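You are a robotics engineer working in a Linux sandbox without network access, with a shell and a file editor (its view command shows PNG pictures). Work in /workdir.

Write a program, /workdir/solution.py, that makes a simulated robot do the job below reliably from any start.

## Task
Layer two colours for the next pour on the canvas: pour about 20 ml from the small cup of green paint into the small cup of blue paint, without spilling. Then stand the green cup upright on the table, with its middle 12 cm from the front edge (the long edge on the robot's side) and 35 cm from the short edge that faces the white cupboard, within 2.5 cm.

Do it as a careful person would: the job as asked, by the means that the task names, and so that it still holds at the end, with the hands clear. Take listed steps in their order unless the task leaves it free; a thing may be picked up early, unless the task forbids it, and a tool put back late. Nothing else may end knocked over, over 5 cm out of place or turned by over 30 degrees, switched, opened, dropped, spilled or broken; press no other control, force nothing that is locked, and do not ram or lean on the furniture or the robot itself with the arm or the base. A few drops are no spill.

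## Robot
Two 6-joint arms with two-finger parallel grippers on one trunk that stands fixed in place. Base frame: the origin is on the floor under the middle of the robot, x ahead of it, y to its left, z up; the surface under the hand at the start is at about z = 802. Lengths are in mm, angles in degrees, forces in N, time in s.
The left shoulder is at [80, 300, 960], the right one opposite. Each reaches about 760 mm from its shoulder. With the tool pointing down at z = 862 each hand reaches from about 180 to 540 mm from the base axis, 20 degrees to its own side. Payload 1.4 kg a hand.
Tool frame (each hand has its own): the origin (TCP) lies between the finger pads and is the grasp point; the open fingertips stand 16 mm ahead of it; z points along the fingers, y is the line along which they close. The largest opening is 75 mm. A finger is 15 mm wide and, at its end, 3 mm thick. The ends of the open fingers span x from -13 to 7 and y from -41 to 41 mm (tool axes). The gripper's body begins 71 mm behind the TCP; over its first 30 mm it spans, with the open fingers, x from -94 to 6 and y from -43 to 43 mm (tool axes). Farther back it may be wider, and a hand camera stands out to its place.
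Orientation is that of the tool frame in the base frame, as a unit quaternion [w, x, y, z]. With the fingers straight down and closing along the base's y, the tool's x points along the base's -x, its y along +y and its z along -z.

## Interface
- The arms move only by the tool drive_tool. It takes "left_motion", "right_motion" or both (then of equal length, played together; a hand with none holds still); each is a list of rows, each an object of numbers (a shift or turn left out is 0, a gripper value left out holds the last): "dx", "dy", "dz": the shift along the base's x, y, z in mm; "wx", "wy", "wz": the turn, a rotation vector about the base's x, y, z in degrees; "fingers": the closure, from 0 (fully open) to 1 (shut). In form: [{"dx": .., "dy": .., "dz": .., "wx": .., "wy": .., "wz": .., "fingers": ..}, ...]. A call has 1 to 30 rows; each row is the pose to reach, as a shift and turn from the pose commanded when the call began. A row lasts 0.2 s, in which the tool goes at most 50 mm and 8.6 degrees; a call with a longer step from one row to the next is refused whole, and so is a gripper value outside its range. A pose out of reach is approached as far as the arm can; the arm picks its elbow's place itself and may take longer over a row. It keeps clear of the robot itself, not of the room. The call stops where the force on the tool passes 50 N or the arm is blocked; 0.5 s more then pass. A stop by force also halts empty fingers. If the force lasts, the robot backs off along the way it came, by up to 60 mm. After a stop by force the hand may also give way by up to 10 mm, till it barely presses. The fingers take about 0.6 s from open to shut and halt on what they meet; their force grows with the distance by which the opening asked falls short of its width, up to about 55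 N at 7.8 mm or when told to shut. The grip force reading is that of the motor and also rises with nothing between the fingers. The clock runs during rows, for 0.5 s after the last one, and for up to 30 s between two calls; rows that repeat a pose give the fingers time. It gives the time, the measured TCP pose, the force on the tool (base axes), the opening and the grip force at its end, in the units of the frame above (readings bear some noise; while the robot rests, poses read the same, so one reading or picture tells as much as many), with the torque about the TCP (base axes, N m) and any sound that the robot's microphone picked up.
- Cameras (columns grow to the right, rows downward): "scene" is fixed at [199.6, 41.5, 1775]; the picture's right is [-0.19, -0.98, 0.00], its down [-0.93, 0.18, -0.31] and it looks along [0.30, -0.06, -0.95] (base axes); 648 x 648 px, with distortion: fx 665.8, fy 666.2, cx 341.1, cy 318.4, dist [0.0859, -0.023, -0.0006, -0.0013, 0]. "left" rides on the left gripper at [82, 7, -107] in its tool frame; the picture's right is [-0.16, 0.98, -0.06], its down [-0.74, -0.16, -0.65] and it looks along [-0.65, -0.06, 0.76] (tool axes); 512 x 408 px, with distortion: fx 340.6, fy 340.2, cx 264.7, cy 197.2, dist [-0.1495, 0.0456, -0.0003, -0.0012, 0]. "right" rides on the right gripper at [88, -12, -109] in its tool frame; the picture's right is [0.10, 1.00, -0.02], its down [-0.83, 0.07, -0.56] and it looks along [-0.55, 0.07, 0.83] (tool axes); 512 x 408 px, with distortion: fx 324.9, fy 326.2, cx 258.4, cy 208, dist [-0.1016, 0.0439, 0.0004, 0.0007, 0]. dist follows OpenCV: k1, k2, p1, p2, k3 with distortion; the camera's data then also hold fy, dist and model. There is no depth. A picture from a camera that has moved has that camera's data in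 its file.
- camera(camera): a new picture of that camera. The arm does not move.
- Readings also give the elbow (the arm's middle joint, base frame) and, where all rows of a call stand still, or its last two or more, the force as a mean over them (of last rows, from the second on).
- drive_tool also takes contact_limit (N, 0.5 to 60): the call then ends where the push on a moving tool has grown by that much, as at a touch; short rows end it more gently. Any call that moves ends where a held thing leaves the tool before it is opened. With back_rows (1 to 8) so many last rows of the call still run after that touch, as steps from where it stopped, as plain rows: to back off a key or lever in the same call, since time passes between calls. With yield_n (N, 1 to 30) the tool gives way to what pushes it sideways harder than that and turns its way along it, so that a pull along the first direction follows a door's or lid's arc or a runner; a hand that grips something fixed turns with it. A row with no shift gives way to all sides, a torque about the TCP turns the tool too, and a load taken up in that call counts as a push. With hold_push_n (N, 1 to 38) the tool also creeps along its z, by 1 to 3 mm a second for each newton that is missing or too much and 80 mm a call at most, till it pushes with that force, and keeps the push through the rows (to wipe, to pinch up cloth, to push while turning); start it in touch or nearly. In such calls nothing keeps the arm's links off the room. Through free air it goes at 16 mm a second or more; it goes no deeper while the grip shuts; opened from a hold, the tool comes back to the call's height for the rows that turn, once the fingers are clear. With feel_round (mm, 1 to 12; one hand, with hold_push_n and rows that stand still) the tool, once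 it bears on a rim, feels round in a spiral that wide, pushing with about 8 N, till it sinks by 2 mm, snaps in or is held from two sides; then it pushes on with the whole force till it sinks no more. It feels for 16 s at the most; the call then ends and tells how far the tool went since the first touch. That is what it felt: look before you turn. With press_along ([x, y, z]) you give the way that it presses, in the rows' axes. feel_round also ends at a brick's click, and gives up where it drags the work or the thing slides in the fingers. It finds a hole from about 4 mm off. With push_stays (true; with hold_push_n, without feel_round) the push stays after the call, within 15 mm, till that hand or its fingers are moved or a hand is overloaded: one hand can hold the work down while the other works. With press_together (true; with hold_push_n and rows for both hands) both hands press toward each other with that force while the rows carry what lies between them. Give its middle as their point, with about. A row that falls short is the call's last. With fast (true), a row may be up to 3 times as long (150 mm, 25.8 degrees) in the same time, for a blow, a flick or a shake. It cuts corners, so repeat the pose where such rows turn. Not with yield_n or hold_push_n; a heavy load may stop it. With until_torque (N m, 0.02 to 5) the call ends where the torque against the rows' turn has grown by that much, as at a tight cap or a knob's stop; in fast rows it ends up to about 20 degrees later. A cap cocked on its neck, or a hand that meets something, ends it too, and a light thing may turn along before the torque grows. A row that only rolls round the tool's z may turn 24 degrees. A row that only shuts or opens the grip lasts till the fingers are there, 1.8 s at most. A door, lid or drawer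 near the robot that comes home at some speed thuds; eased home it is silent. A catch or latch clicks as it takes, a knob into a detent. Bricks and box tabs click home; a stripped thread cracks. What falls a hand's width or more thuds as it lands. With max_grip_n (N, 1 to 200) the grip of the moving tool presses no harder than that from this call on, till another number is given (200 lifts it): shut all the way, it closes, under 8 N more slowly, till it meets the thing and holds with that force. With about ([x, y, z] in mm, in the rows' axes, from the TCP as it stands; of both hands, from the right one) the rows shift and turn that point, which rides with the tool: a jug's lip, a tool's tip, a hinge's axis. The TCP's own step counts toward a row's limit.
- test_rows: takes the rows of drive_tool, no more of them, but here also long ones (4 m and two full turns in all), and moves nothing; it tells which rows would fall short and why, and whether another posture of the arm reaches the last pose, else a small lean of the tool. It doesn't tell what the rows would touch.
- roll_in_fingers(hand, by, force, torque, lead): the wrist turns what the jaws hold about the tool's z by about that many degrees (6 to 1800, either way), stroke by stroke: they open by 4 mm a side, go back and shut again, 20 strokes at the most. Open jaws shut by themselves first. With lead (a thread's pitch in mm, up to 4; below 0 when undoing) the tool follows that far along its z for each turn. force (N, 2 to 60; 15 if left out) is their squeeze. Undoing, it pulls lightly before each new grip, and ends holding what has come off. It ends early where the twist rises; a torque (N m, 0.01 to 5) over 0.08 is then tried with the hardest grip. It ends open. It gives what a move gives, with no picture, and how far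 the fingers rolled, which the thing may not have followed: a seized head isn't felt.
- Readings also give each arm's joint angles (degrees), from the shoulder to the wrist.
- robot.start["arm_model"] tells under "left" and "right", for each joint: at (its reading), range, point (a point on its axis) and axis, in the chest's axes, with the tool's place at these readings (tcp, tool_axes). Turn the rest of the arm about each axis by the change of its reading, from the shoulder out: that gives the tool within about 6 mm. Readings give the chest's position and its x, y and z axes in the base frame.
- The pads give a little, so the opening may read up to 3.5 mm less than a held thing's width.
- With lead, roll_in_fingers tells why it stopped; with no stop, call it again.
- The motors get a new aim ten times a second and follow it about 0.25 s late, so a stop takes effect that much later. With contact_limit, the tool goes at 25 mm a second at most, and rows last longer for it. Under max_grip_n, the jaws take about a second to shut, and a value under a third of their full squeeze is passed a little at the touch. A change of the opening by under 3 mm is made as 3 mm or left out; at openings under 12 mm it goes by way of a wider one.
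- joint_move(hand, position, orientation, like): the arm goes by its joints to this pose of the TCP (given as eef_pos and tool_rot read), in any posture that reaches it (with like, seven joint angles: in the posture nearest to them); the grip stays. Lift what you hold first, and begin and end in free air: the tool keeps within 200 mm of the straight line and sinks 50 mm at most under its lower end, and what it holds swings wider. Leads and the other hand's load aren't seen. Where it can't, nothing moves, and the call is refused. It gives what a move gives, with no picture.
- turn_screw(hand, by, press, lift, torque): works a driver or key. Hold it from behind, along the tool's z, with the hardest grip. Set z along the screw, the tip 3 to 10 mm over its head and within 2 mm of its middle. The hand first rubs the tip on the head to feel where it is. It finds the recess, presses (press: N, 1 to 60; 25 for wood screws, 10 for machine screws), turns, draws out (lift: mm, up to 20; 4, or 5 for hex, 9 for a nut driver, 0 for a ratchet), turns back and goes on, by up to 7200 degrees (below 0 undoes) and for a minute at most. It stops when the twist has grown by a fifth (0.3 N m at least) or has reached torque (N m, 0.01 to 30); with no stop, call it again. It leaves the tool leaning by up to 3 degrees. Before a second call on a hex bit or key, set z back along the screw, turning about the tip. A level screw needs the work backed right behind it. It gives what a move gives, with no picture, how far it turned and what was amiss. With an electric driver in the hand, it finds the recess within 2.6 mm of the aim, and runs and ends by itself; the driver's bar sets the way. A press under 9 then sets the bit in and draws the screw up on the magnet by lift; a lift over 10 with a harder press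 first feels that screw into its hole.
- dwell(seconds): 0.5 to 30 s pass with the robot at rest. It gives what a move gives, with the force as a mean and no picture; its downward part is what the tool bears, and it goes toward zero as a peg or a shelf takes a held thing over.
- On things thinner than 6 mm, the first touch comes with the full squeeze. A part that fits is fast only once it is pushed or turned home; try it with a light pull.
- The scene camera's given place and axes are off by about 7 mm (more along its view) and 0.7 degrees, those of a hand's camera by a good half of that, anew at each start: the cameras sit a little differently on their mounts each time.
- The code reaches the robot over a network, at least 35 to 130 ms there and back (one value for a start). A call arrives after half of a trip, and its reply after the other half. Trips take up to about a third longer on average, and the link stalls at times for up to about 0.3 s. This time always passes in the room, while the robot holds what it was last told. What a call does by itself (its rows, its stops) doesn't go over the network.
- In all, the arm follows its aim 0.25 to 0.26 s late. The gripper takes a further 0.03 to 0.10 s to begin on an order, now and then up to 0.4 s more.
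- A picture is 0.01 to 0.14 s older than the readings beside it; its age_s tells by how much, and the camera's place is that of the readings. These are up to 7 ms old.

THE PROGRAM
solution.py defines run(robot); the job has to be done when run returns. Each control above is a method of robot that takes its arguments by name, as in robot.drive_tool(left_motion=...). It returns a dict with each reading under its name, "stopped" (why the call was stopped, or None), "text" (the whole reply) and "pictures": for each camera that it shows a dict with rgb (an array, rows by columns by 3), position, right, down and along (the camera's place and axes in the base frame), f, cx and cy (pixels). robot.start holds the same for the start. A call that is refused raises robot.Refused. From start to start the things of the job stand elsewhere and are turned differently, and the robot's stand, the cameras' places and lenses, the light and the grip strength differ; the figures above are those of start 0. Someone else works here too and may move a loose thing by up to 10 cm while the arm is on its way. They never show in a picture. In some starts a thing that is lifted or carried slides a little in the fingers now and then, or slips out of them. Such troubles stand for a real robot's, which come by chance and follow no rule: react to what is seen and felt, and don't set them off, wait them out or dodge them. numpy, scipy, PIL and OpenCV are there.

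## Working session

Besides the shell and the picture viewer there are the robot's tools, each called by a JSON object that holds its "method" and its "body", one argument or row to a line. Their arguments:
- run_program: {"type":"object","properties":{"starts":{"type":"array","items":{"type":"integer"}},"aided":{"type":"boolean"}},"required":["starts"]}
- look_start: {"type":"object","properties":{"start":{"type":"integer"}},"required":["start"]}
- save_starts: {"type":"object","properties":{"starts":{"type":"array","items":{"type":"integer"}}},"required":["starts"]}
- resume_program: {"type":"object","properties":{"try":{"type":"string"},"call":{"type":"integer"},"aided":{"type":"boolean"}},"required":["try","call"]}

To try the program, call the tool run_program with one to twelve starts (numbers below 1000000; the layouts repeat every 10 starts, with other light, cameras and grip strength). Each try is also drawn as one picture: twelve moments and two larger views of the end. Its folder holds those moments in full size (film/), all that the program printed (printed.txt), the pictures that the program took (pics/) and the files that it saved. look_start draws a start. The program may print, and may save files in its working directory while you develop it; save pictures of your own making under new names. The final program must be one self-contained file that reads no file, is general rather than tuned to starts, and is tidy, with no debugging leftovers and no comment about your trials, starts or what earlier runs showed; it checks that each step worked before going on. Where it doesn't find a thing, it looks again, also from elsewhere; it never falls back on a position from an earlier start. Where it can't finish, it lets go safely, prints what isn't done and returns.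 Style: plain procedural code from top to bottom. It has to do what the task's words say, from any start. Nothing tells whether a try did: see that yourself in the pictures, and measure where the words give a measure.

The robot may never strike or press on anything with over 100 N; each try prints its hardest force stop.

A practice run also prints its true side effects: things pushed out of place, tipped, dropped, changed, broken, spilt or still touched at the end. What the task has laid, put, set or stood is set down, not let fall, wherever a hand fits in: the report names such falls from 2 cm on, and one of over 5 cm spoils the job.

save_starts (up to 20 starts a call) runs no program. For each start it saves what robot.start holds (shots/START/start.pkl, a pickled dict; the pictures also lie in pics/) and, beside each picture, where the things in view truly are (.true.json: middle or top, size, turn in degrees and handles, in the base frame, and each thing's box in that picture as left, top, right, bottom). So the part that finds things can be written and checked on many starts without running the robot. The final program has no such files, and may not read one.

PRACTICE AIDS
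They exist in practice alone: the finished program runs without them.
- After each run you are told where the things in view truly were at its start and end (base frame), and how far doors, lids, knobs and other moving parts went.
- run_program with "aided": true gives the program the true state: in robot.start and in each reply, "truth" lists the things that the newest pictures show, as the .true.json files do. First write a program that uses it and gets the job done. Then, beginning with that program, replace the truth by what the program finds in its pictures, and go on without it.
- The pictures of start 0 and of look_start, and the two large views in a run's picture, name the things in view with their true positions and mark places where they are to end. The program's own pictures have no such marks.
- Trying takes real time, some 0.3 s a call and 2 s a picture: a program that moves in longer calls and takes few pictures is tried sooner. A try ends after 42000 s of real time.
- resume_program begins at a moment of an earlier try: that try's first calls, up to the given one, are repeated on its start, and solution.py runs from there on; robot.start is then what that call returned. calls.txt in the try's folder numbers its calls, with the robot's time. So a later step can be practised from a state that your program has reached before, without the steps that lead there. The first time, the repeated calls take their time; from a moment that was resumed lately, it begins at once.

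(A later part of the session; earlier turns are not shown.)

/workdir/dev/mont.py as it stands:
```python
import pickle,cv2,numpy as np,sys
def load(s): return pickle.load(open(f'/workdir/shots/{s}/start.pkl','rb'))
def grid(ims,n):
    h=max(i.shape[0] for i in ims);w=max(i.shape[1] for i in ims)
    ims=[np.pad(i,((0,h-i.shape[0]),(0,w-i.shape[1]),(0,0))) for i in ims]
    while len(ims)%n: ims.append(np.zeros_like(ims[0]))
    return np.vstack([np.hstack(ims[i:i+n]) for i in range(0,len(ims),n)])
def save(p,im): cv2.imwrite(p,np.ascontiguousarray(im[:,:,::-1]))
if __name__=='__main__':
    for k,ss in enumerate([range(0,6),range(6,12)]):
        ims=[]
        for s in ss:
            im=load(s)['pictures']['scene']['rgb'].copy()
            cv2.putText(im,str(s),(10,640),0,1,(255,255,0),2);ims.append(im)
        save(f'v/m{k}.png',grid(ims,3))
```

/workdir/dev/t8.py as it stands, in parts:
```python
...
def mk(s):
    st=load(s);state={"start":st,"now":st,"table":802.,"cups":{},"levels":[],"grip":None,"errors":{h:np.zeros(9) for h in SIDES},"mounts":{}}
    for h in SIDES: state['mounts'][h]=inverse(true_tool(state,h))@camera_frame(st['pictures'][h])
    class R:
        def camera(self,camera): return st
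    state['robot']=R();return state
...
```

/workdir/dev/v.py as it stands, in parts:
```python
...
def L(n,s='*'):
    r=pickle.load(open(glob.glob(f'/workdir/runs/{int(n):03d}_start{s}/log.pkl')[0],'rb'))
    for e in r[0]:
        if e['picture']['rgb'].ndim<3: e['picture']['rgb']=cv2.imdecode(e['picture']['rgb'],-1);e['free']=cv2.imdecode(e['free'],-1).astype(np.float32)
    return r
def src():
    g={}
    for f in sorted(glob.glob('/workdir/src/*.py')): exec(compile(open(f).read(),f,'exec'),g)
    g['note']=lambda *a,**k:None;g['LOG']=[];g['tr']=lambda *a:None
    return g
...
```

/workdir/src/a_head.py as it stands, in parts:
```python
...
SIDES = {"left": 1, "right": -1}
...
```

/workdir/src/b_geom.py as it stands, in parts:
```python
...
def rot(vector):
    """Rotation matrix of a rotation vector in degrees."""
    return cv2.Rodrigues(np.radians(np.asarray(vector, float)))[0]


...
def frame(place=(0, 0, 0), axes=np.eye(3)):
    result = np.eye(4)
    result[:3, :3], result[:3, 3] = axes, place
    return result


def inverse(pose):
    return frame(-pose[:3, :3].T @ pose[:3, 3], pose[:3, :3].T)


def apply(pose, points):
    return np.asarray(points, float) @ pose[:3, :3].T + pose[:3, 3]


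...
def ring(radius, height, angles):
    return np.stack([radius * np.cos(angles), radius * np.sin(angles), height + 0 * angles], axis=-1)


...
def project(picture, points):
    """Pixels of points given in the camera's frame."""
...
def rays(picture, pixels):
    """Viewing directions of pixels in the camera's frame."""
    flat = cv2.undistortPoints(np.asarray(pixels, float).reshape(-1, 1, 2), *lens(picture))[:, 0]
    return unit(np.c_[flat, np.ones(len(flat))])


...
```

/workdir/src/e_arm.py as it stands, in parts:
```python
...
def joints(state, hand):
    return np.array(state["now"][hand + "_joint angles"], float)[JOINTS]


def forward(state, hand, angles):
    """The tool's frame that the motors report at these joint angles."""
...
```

```bash
cd /workdir; grep -v '^2|' runs/011_start0/out.txt | grep -v -e overview -e '  level' | cut -c3-200; echo; grep '^2|' runs/011_start0/out.txt | cut -c15- | paste - - - | head -20; echo;  sed -n '/STEP pour/,/SETBACK/p' runs/011_start9/out.txt | grep -v -e '^2|' -e overview -e '  level' | head -32 | cut -c3-200
```

```text
STEP get_ready 0.00
mount left 4 [-1.4  3.1 -1.6 -0.   0.1  0. ] 0.86
mount right 4 [ 3.8 -1.5 -4.5  0.  -0.   0. ] 2.51
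  sight left 5 blue -
  sight left 5 green [27.2 -6.3 39.8] [-5.7  1.8] 0.99 0.99
  errors left [ 0.1  0.7  1.4  3.3 -0.5  0.1 -0.4 -1.1 -1.3]
  sight left 7 blue -
  sight left 7 green [ 1.6 -2.8  1. ] [-0.9  1.1] 0.99 0.99
  errors left [-0.   1.   1.2  3.6 -0.7 -0.4 -0.3  0.4  0.8]
  sight left 9 blue [-14.8   4.9  -2.9] [-0.3  0. ] 0.99 0.99
  MOVED by hand view blue [461.   58.9 804. ]
  sight left 9 green [-6.7  1.5 -1.4] [-2.1  0.5] 0.84 0.84
  errors left [ 0.   1.4  0.3  4.  -0.6 -0.1 -1.   0.4  0.6]
  sight right 11 blue [-0.3 13.6 12.8] [-0.1 -1.9] 1.00 0.67
  sight right 11 green [ 2.3 19.   9.4] [ 1.3 -2.7] 0.79 0.79
  errors right [-0.3  0.1  0.4  0.3  1.7 -0.1 -1.8 -3.7 -2. ]
  sight right 13 blue -
  sight right 13 green [ 6.7 -3.9 -5.1] [ 1.5 -0.2] 1.00 1.00
  errors right [  0.1  -0.1   0.3  -0.1   2.8   0.8 -10.6  -1.1  -2.2]
  sight right 15 blue [-1.5  5.8  0.4] [ 0.8 -0.3] 0.99 0.99
  sight right 15 green [-0.8  5.3 -1.5] [ 0.1 -1.1] 0.98 0.71
  errors right [ 0.4 -0.6  0.8  0.5  3.1  1.  -4.2 -3.  -2.1]
STEP measure_goal 49.70
  sight right 19 blue [-3.4  2.8 -6.6] [0.3 1.2] 0.96 0.96
  sight right 19 green [-9.3 -1.6 -2.8] [1.8 0.6] 0.96 0.78
  errors right [ 0.4 -0.1  0.7 -0.4  2.9  1.3 -7.1 -6.  -0.3]
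  edge 20 front
  edge 20 short [-313.4  499.8 -390.6  500.8]
  sight right 22 blue -
  sight right 22 green [-2.1 -8.4  0.9] [ 1.  -0.4] 0.77 0.77
  errors right [ 0.4 -0.1  0.8 -0.3  2.7  1.  -5.6 -6.   0.6]
  edge 23 front
  edge 23 short [-122.   505.2 -374.   506.9]
  sight right 25 blue -
  sight right 25 green -
  errors right [ 0.4  0.5  0.1  0.6  3.4  1.2 -4.4 -1.7  5.9]
  edge 26 front
  edge 26 short [-150.6  509.  -325.4  510.4]
short [507.3 507.4 508.9 509.2 508.3 509.6] front [] [ 0.6  0.5 -0.   1.   3.5  1.3 -3.1 -1.9  6.9]
goal [ 365.2 -171.   804. ]
STEP pour 62.90
plan ('right', -1, 16) cost 1.67 room 35.71 [16.1 69.2 37.5 22.3 86.   9.1]
  sight right 29 blue -
  sight right 29 green [ 3.3 -0.3  1.7] [0.8 0.4] 0.93 0.93
  errors right [ 0.6  0.9  0.1  0.4  3.7  1.4 -6.5 -1.7  9. ]
  down [-0.2  1.4  1.7] [-0.   0.3  0.1] ('TRUE', [702.0, -57.0, 828.0], 0, [802.0, 854.0])
  hold 30 5.20 [ 5.1 -1.8  0.2] [ 0.3 -0.6  0. ] 0.93 at [701.6 -65.  814.9] 0.40 ('TRUE', [704.0, -57.0, 839.0], 1, [812.0, 866.0])
carry 22.00 to [539.4 -20.6 804. ]
  hold 31 5.20 [-0.6  0.3  0.4] [0.  1.1 0. ] 0.94 at [536.5 -22.3 823.5] 1.54 ('TRUE', [542.0, -16.0, 846.0], 1, [819.0, 874.0])
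levels [19.9 19.8 19.2 19.4 20.1 20.6 20.1] 46.54
  sight right 33 blue [1.5 3.4 2.1] [0.1 0.1] 1.00 0.59
  errors right [ 0.6  0.6  0.7  0.1  3.7  1.3 -5.6 -1.7  9.5]
  hold 34 5.20 [-0.6 -0.4 -0. ] [ 0.1 -0.2  0. ] 0.95 at [518.    7.8 885. ] 38.19 ('TRUE', [511.0, 27.0, 903.0], 38, [856.0, 950.0])
tipped 35 asked 60.34 got 59.95 keep 27.04 ('TRUE', [509.0, 29.0, 896.0], 60, [846.0, 946.0])
  hold 36 5.20 [0.9 0.6 0. ] [ 0.4 -0.  -0. ] 0.91 at [537.3 -20.8 823.1] 0.78 ('TRUE', [542.0, -13.0, 848.0], 0, [821.0, 874.0])
  hold 37 5.20 [-0.5 -0.3  0.1] [-0.2  0.2 -0. ] 0.89 at [533.7 -22.9 825.7] 1.92 ('TRUE', [539.0, -14.0, 849.0], 1, [822.0, 876.0])
  hold 38 5.20 [-0.3 -0.2  0.1] [-0.1  0.   0. ] 0.93 at [533.1 -22.5 835.9] 2.02 ('TRUE', [539.0, -15.0, 859.0], 1, [831.0, 886.0])
levels [12.2 12.5 12.2] 26.65
POURED 19.89
STEP stand_at_goal 151.90
carry 22.00 to [ 365.2 -171.   804. ]
  hold 39 5.20 [ 1.3  0.2 -0.3] [ 0.2 -0.5 -0. ] 0.88 at [ 364.2 -171.5  824.4] 0.18 ('TRUE', [371.0, -166.0, 848.0], 1, [821.0, 875.0])
  lower 4 [4.8 1.8 0.6] [-1.1, 0.1, 4.2]
  rest 40 [5.6 1.9 1.8] ('TRUE', [378.0, -163.0, 829.0], 3, [801.0, 857.0])
  sight right 42 blue [-1.9  1.6 -4.3] [0.7 0.3] 0.96 0.61
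  sight right 42 green [-5.7  1.4  0.3] [1.4 1. ] 0.96 0.79
  errors right [ 0.9  0.8 -0.6  1.1  3.8  1.4 -4.7 -4.8  5. ]
PLACED [7.  3.1 0. ]
END 177.60 44 58

[2.9 1.9 8.4] [ 0.6 -0.9  0.1]	[ 0.8 -1.7  4.8] [-0.2 -0.1 -0.2]	[0.7 0.8 1. ] [-0.   0.1 -0.2]
[ 3.1  0.2 16.3] [ 0.6 -1.5  0. ]	[-4.2 -2.  -7.1] [-0.6  0.9  0.1]	[ 1.4  1.1 -0.8] [ 0.1 -0.8  0. ]
[ 0.2 -1.4 -1.7] [ 0.  -0.3 -0.1]	[5.4 1.6 8.3] [ 0.5 -1.8 -0. ]	[2.5 1.  8.1] [ 0.3 -0.9  0.1]
[-2.5  0.6 -5.1] [-0.2  0.8  0. ]	[ 2.7 -0.5  3.4] [ 0.1 -0.7 -0. ]	[0.7 1.3 1.7] [-0.1 -0.5 -0. ]
[3.9 1.5 7. ] [ 0.6 -0.9 -0.1]	[1.7 1.6 3.2] [-0.  -0.5  0.1]	[ 0.1 -0.1 -1.1] [-0.3  0.1  0.1]
[1.3 1.3 5.1] [ 0.4 -0.8  0. ]	[1.3 1.5 4.3] [ 0.7 -0.6  0.2]	[-0.1 -0.8  0.2] [ 0.2 -0.3 -0.1]
[0.4 1.3 4.7] [-0.1 -0.5 -0. ]	[1.8 0.9 2.9] [ 0.5 -0.6 -0.1]	[1.9 1.7 0.4] [ 0.4 -0.3  0.3]
[2.  1.1 1.3] [ 0.1 -0.3  0.2]	[4.6 1.7 6.2] [ 0.5 -1.1 -0.1]	[1.1 1.4 2. ] [ 0.1 -0.1  0.2]
[ 0.4 -1.2 -0.5] [-0.1  0.2 -0.1]		

STEP pour 61.10
plan ('right', 1, 9) cost 8.00 room 17.42 [27.2 74.1 32.2  8.8 97.1 -2.1]
  sight right 29 blue -
  sight right 29 green [ 2.3 -4.9  3. ] [0.4 0.8] 0.95 0.50
  errors right [-0.8  1.5 -0.7  3.3  2.1 -2.1  9.7 -4.9  4.7]
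  down [-0.7 -0.2 -1.7] [-0.   0.1 -0.2] ('TRUE', [744.0, -25.0, 835.0], 0, [809.0, 861.0])
  hold 30 3.40 [ 2.2 -0.7 -1.1] [-2.2 -0.9 -0. ] 0.96 at [745.4 -52.7 829.3] 2.51 ('TRUE', [733.0, -37.0, 853.0], 2, [826.0, 880.0])
carry 22.00 to [645.9 -39.5 808.2]
  hold 31 2.70 [-0.1 -0.8 -0.4] [-0.7  0.1 -0. ] 0.93 at [646.8 -40.1 829.4] 0.87 ('TRUE', [640.0, -19.0, 853.0], 1, [826.0, 880.0])
  lower 4 [0.5 0.3 0.8] [-5.3, -3.3, 3.0]
  rest 32 [0.5 0.7 1.9] ('TRUE', [641.0, -19.0, 835.0], 0, [809.0, 862.0])
plan ('right', -1, 17) cost 0.00 room 47.78 [20.1 59.5 51.5 20.1 78.6  4.5]
  sight right 35 blue -
  sight right 35 green [-1.9 -2.9  0.4] [0.7 0.6] 0.91 0.62
  errors right [-0.7  1.4 -0.9  3.5  2.2 -2.  10.7 -4.8  2.7]
  down [ 0.3 -1.1 -0.3] [-0.1  0.  -0.2] ('TRUE', [641.0, -19.0, 835.0], 0, [809.0, 861.0])
  hold 36 4.80 [-1.8 -1.5 -0.4] [2.9 3.7 0. ] 0.70 at [649.9 -39.8 830. ] 4.50 ('TRUE', [645.0, -18.0, 853.0], 0, [826.0, 879.0])
carry 22.00 to [555.5  39.1 808.2]
  hold 37 3.70 [10.7  2.1 -5.6] [-1.1 -6.5 -0. ] 0.86 at [560.3  46.5 822.7] 6.27 ('TRUE', [550.0, 61.0, 847.0], 6, [817.0, 878.0])
levels [19.9 20.6 19.6 20.6 19.9 21.9 20.1 20.  20.8] 47.21
  sight right 39 blue -
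  errors right [-0.7  1.4 -0.9  3.5  2.2 -2.  10.7 -4.8  2.7]
SETBACK the blue cup is not where it was
STEP pour 199.60
plan ('right', -1, 17) cost 0.00 room 47.78 [20.4 61.2 48.  21.9 78.6  4.5]
  sight right 44 blue -
  sight right 44 green [-1.4 -2.5  0.6] [0.7 0.6] 0.96 0.69
  errors right [-0.6  1.3 -0.9  3.6  2.2 -2.  11.4 -4.7  1.5]
  down [-0.1 -0.7 -0. ] [-0.2  0.1 -0.1] ('TRUE', [645.0, -14.0, 835.0], 0, [809.0, 861.0])
  hold 45 5.40 [ 0.2 -2.9  2.8] [ 0.3  0.2 -0. ] 0.82 at [654.5 -33.6 830.5] 0.17 ('TRUE', [646.0, -17.0, 855.0], 1, [828.0, 882.0])
carry 22.00 to [555.5  39.1 808.2]
  hold 46 5.40 [ 0.6 -0.2 -0.2] [-0.4 -0.1 -0. ] 0.85 at [555.5  40.1 829.1] 0.56 ('TRUE', [547.0, 56.0, 853.0], 1, [826.0, 880.0])
```

View /workdir/runs/011_start0/film.png

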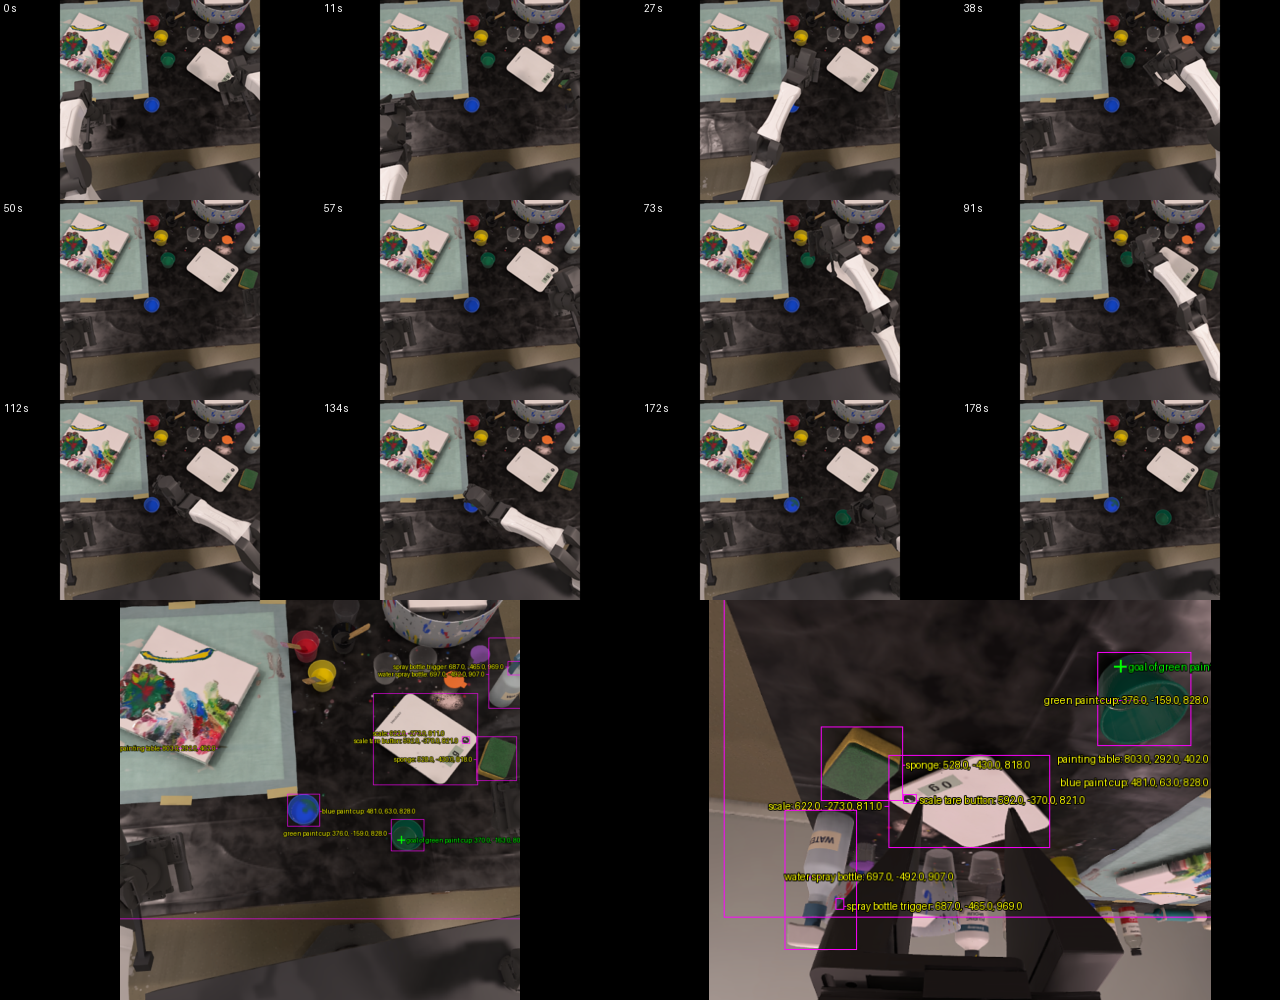

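```bash
cd /workdir && python3 - <<'E'
import sys;sys.path.insert(0,'dev')
from v import *
globals().update(src())
ims=[]
for s,ids in ((0,(23,29,33,35)),(9,(29,30,37,39,48,35,36,23))):
    log=L(11,s)[0]
    for i in ids:
        e=log[i];p=e['picture'];im=np.clip(p['rgb']*1.5,0,255).astype(np.uint8)
        for q in project(p,apply(inverse(e['camera'])@frame(e['cups']['blue']),ring(35,52,np.linspace(0,6.3,30)))): cv2.circle(im,tuple(map(int,q)),1,(255,255,0),-1)
        im=cv2.resize(im[::-1,::-1],None,fx=.75,fy=.75,interpolation=cv2.INTER_AREA);cv2.putText(im,f"{s}:{i}",(3,18),0,.6,(255,255,0),2);ims.append(im)
save('v/l.png',grid(ims,4))
E
grep -e edge -e ^0.short -e ^0.goal -e MOVED runs/011_start9/out.txt; sed -n '/SETBACK/,$p' runs/011_start9/out.txt | grep -e hold -e rest | cut -c3-170
```

```text
1|  edge 20 front
1|  edge 20 short [-236.1  514.2 -383.9  514.8]
1|  edge 23 front
1|  edge 23 short [-122.   522.8 -374.   523.3]
1|  edge 26 front
1|  edge 26 short [-137.2  529.2 -254.8  528.4]
0|short [525.8 525.  526.7 526.3 527.2 526.8] front [] [-1.   1.6 -0.9  3.5  1.9 -2.4  9.2 -4.4  5.1]
0|goal [ 433.2 -190.3  808.2]
  hold 40 3.40 [-2.7  0.7 -0.8] [0.5 2.6 0. ] 0.85 at [648.5 -36.5 834.4] 2.40 ('TRUE', [640.0, -19.0, 859.0], 1, [832.0, 886.0])
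  rest 41 [3.2 0.3 1.5] ('TRUE', [645.0, -14.0, 836.0], 3, [808.0, 865.0])
  hold 45 5.40 [ 0.2 -2.9  2.8] [ 0.3  0.2 -0. ] 0.82 at [654.5 -33.6 830.5] 0.17 ('TRUE', [646.0, -17.0, 855.0], 1, [828.0, 882.0])
  hold 46 5.40 [ 0.6 -0.2 -0.2] [-0.4 -0.1 -0. ] 0.85 at [555.5  40.1 829.1] 0.56 ('TRUE', [547.0, 56.0, 853.0], 1, [826.0, 880.0])
  hold 49 5.10 [ 2.3  0.3 -0.4] [ 0. -2. -0.] 0.81 at [653.9 -26.4 829.8] 1.91 ('TRUE', [645.0, -12.0, 855.0], 3, [827.0, 884.0])
  rest 50 [1.6 1.6 1.3] ('TRUE', [646.0, -12.0, 836.0], 2, [808.0, 864.0])
  hold 54 4.80 [ 0.  -2.  -0.2] [0.6 2.6 0. ] 0.85 at [653.9 -29.6 824.8] 2.66 ('TRUE', [647.0, -15.0, 850.0], 1, [823.0, 878.0])
  hold 55 4.80 [ 1.  -0.2 -0.2] [-0.8 -0.5 -0. ] 0.84 at [555.7  38.5 828.9] 0.96 ('TRUE', [547.0, 53.0, 853.0], 1, [826.0, 880.0])
  hold 58 4.80 [1.3 0.4 0. ] [ 0.6 -1.4  0. ] 0.84 at [653.6 -27.1 828.8] 1.33 ('TRUE', [646.0, -9.0, 853.0], 3, [825.0, 882.0])
  rest 59 [1.5 0.2 2. ] ('TRUE', [647.0, -10.0, 836.0], 2, [808.0, 864.0])
  hold 63 4.40 [ 2.4 -0.8 -2.1] [1.1 1.  0. ] 0.89 at [654.8 -25.8 824.4] 1.61 ('TRUE', [647.0, -13.0, 850.0], 2, [823.0, 878.0])
  hold 64 4.40 [ 1.3  0.1 -0.5] [ 0.1 -0.6  0. ] 0.81 at [552.9  40.6 825.5] 0.55 ('TRUE', [545.0, 55.0, 852.0], 1, [825.0, 878.0])
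  hold 67 4.40 [-1.5 -0.1  1.3] [ 1.  -0.5  0. ] 0.78 at [653.6 -27.4 852.2] 1.22 ('TRUE', [644.0, -12.0, 877.0], 0, [851.0, 904.0])
  rest 68 [1.4 0.6 0.8] ('TRUE', [649.0, -9.0, 835.0], 0, [809.0, 862.0])
```

View /workdir/v/l.png

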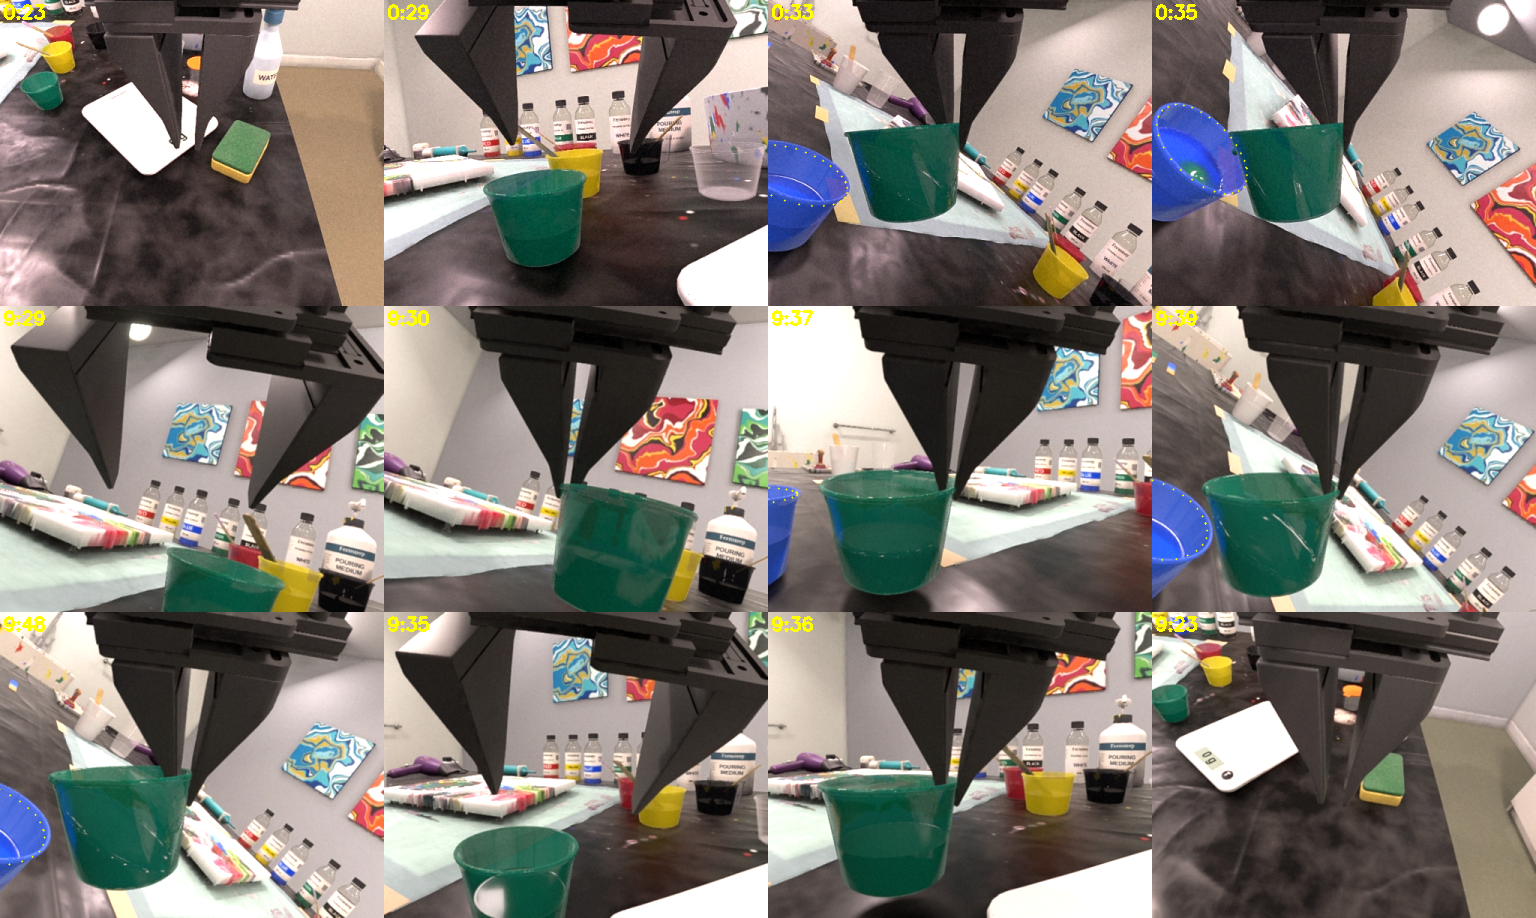

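```bash
cd /workdir && cat > dev/lag2.py <<'E'
import sys;sys.path.insert(0,'dev')
from v import *
globals().update(src())
def lags(n,s):
    log,st,MV=L(n,s)[:3];R=[]
    for h in SIDES:
        state={'start':st,'now':st};q=joints(state,h);C=forward(state,h,q);qc0=q
        for hand,rows,o,r in MV:
            if hand!=h: continue
            if r['stopped'] or any('reach' in k for k in r): break
            w=rows[-1];C=frame(C[:3,3]+[w.get(k,0) for k in ('dx','dy','dz')],rot([w.get(k,0) for k in ('wx','wy','wz')])@C[:3,:3])
            state['now']=r;q1=joints(state,h)
            qc=least_squares(lambda a:((forward(state,h,a)-C)*[200,200,200,1]).ravel(),q1).x
            R.append(dict(h=h,t=r['t'],n=len(rows),q=q1,dq=q1-q,dc=qc-qc0,lag=qc-q1,dz=C[2,3]-forward(state,h,q1)[2,3],fk=forward(state,h,q1)[:3,3]-r[h+'_eef_pos']));q=q1;qc0=qc
    return R
if __name__=='__main__':
    for r in lags(11,0):
        if 62<r['t']<100 or 152<r['t']<172: print(r['t'],r['n'],r['q'][1:4],'dc',r['dc'][1:4],'dq',r['dq'][1:4],'lag',r['lag'][1:4],'%.1f'%r['dz'])
    ims=[]
    for n,s in ((11,0),(11,9),(6,3)):
        R=lags(n,s)
        for j in range(6):
            im=np.full((240,250,3),255,np.uint8);im[::40]=200;im[120]=0;im[:,125]=0;im[:,0]=0;im[0]=0
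            for r in R: cv2.circle(im,(int(125+22*np.arcsinh(r['dq'][j]*2)),int(120-40*r['lag'][j])),2,(255,0,0) if r['q'][2]<50 else (0,0,255),-1)
            ims.append(im)
    save('v/l.png',grid(ims,6))
E
python3 dev/lag2.py; python3 - <<'E'
import sys;sys.path.insert(0,'dev')
from t8 import *
R=[]
for s in range(100):
    st=mk(s)
    for h in SIDES:
        M=st['mounts'][h];p=st['start']['pictures'][h];H,W=p['rgb'].shape[:2];d=rays(p,[[W/2,0],[0,H/2],[W,H/2]])@M[:3,:3].T
        R.append([*M[:3,3],np.degrees(np.arctan2(-M[0,2],M[2,2])),np.degrees(np.arctan2(-d[0,0],d[0,2])),*np.degrees(np.arcsin(d[1:,1])),p['f'],H,W])
print(np.percentile(R,[0,5,50,95,100],axis=0));print(np.array(R[19]))
E
```

```text
62.9 8 [26.  64.2 78.6] dc [  9.9 -13.1  -1.1] dq [  9.8 -12.9  -1.1] lag [ 0.5 -0.4 -0.1] -1.0
66.2 10 [-13.8 113.   54.3] dc [-40.7  49.6 -24.9] dq [-39.8  48.8 -24.3] lag [-0.4  0.4 -0.6] 0.2
68.8 3 [-13.8 113.   54.2] dc [ 0.  0. -0.] dq [ 0.   0.  -0.1] lag [-0.4  0.4 -0.5] 0.1
73.3 19 [62.9 22.7 43.4] dc [ 76.7 -88.9 -11.1] dq [ 76.7 -90.3 -10.8] lag [-0.4  1.8 -0.8] -6.1
75.5 8 [60.4 46.  23.6] dc [ -1.4  22.2 -19.6] dq [ -2.5  23.3 -19.8] lag [ 0.8  0.7 -0.6] -11.6
76.8 3 [60.3 46.  22.7] dc [-1.2 -1.8 -0.2] dq [-0.1  0.  -0.9] lag [-0.3 -1.1  0.1] 11.3
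79.9 3 [60.3 45.4 22.7] dc [ 0. -0.  0.] dq [ 0.  -0.6  0. ] lag [-0.3 -0.5  0.1] 6.9
81.6 5 [70.9 27.6 30.5] dc [ 12.9 -20.4   9.6] dq [ 10.6 -17.8   7.8] lag [ 2.  -3.1  2. ] -6.5
84.0 9 [73.2 31.8 25.7] dc [ 0.5  8.7 -7.9] dq [ 2.3  4.2 -4.8] lag [ 0.2  1.4 -1.1] -9.2
85.2 3 [72.3 29.9 25.9] dc [-1.9 -2.8  0.7] dq [-0.9 -1.9  0.2] lag [-0.8  0.5 -0.7] 7.2
86.5 3 [72.1 30.6 27.2] dc [0.6 0.6 1.5] dq [-0.2  0.7  1.3] lag [ 0.   0.4 -0.4] -1.7
87.7 3 [72.2 30.5 26.7] dc [ 0.7  0.1 -0.8] dq [ 0.1 -0.1 -0.5] lag [ 0.6  0.6 -0.7] -9.7
91.3 3 [72.3 31.7 24.6] dc [-0.  0. -0.] dq [ 0.1  1.2 -2.1] lag [ 0.5 -0.6  1.4] -5.7
93.1 6 [72.9 27.6 30. ] dc [ 0.5 -3.9  3.8] dq [ 0.6 -4.1  5.4] lag [ 0.4 -0.4 -0.2] -0.8
94.5 3 [72.8 28.3 28.5] dc [-0.5 -0.7 -1.2] dq [-0.1  0.7 -1.5] lag [-0.  -1.8  0. ] 13.0
95.7 3 [72.2 27.6 28. ] dc [-1.2 -0.5 -0.6] dq [-0.6 -0.7 -0.5] lag [-0.6 -1.6 -0.1] 18.9
96.9 3 [72.3 28.4 28.6] dc [0.6 1.4 0.8] dq [0.1 0.8 0.6] lag [-0.  -1.1  0.1] 7.8
98.7 4 [73.2 24.1 32.7] dc [ 0.4 -3.4  3.6] dq [ 0.9 -4.3  4.1] lag [-0.6 -0.2 -0.4] 9.1
153.7 4 [37.7 90.5  3.8] dc [-0.5  5.3 -6.2] dq [-0.8  4.7 -5.5] lag [-0.9  0.1 -0.8] 9.2
159.7 26 [ -6.3 150.4 -13.5] dc [-43.8  59.9 -16.4] dq [-44.   59.9 -17.3] lag [-0.6  0.2  0.1] 2.5
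161.3 4 [ -3.6 151.3 -15.6] dc [ 3.7  0.8 -2.8] dq [ 2.7  0.9 -2.1] lag [ 0.3  0.  -0.7] -0.2
162.6 3 [ -4.  151.2 -16.2] dc [-1.2 -1.  -0.4] dq [-0.4 -0.1 -0.6] lag [-0.5 -0.9 -0.4] 9.4
163.8 3 [ -4.3 151.  -16.1] dc [-0.2 -0.3  0.5] dq [-0.3 -0.2  0.1] lag [-0.4 -1.  -0.1] 8.6
166.3 9 [ -0.3 152.4 -22.8] dc [ 5.3  3.  -5.6] dq [ 4.   1.4 -6.7] lag [0.9 0.6 1. ] -10.9
167.7 4 [ -0.4 152.3 -22.8] dc [-0.9 -0.6 -1. ] dq [-0.1 -0.1  0. ] lag [ 0.1  0.1 -0. ] -1.2
169.7 3 [ -0.4 152.4 -22.9] dc [ 0.  0. -0.] dq [ 0.   0.1 -0.1] lag [0.1 0.  0.1] -0.9
171.9 8 [-12.1 145.4  -4.3] dc [-12.3  -7.5  18.7] dq [-11.7  -7.   18.6] lag [-0.5 -0.5  0.2] 5.4
[[  76.5  -13.4 -109.9   32.4   -1.1  -48.5   25.9  300.7  408.   512. ]
 [  78.1  -12.1 -109.4   33.1    1.7  -44.7   29.   325.7  408.   512. ]
 [  83.3   -0.1 -106.2   38.     7.2  -37.    36.7  362.2  408.   512. ]
 [  88.7   12.4 -103.1   42.2   13.8  -29.2   44.   402.7  408.   512. ]
 [  90.7   13.9 -102.4   42.6   15.7  -26.8   48.6  409.1  408.   512. ]]
[  82.    -3.2 -104.    39.8    9.2  -38.6   37.7  340.4  408.   512. ]
```

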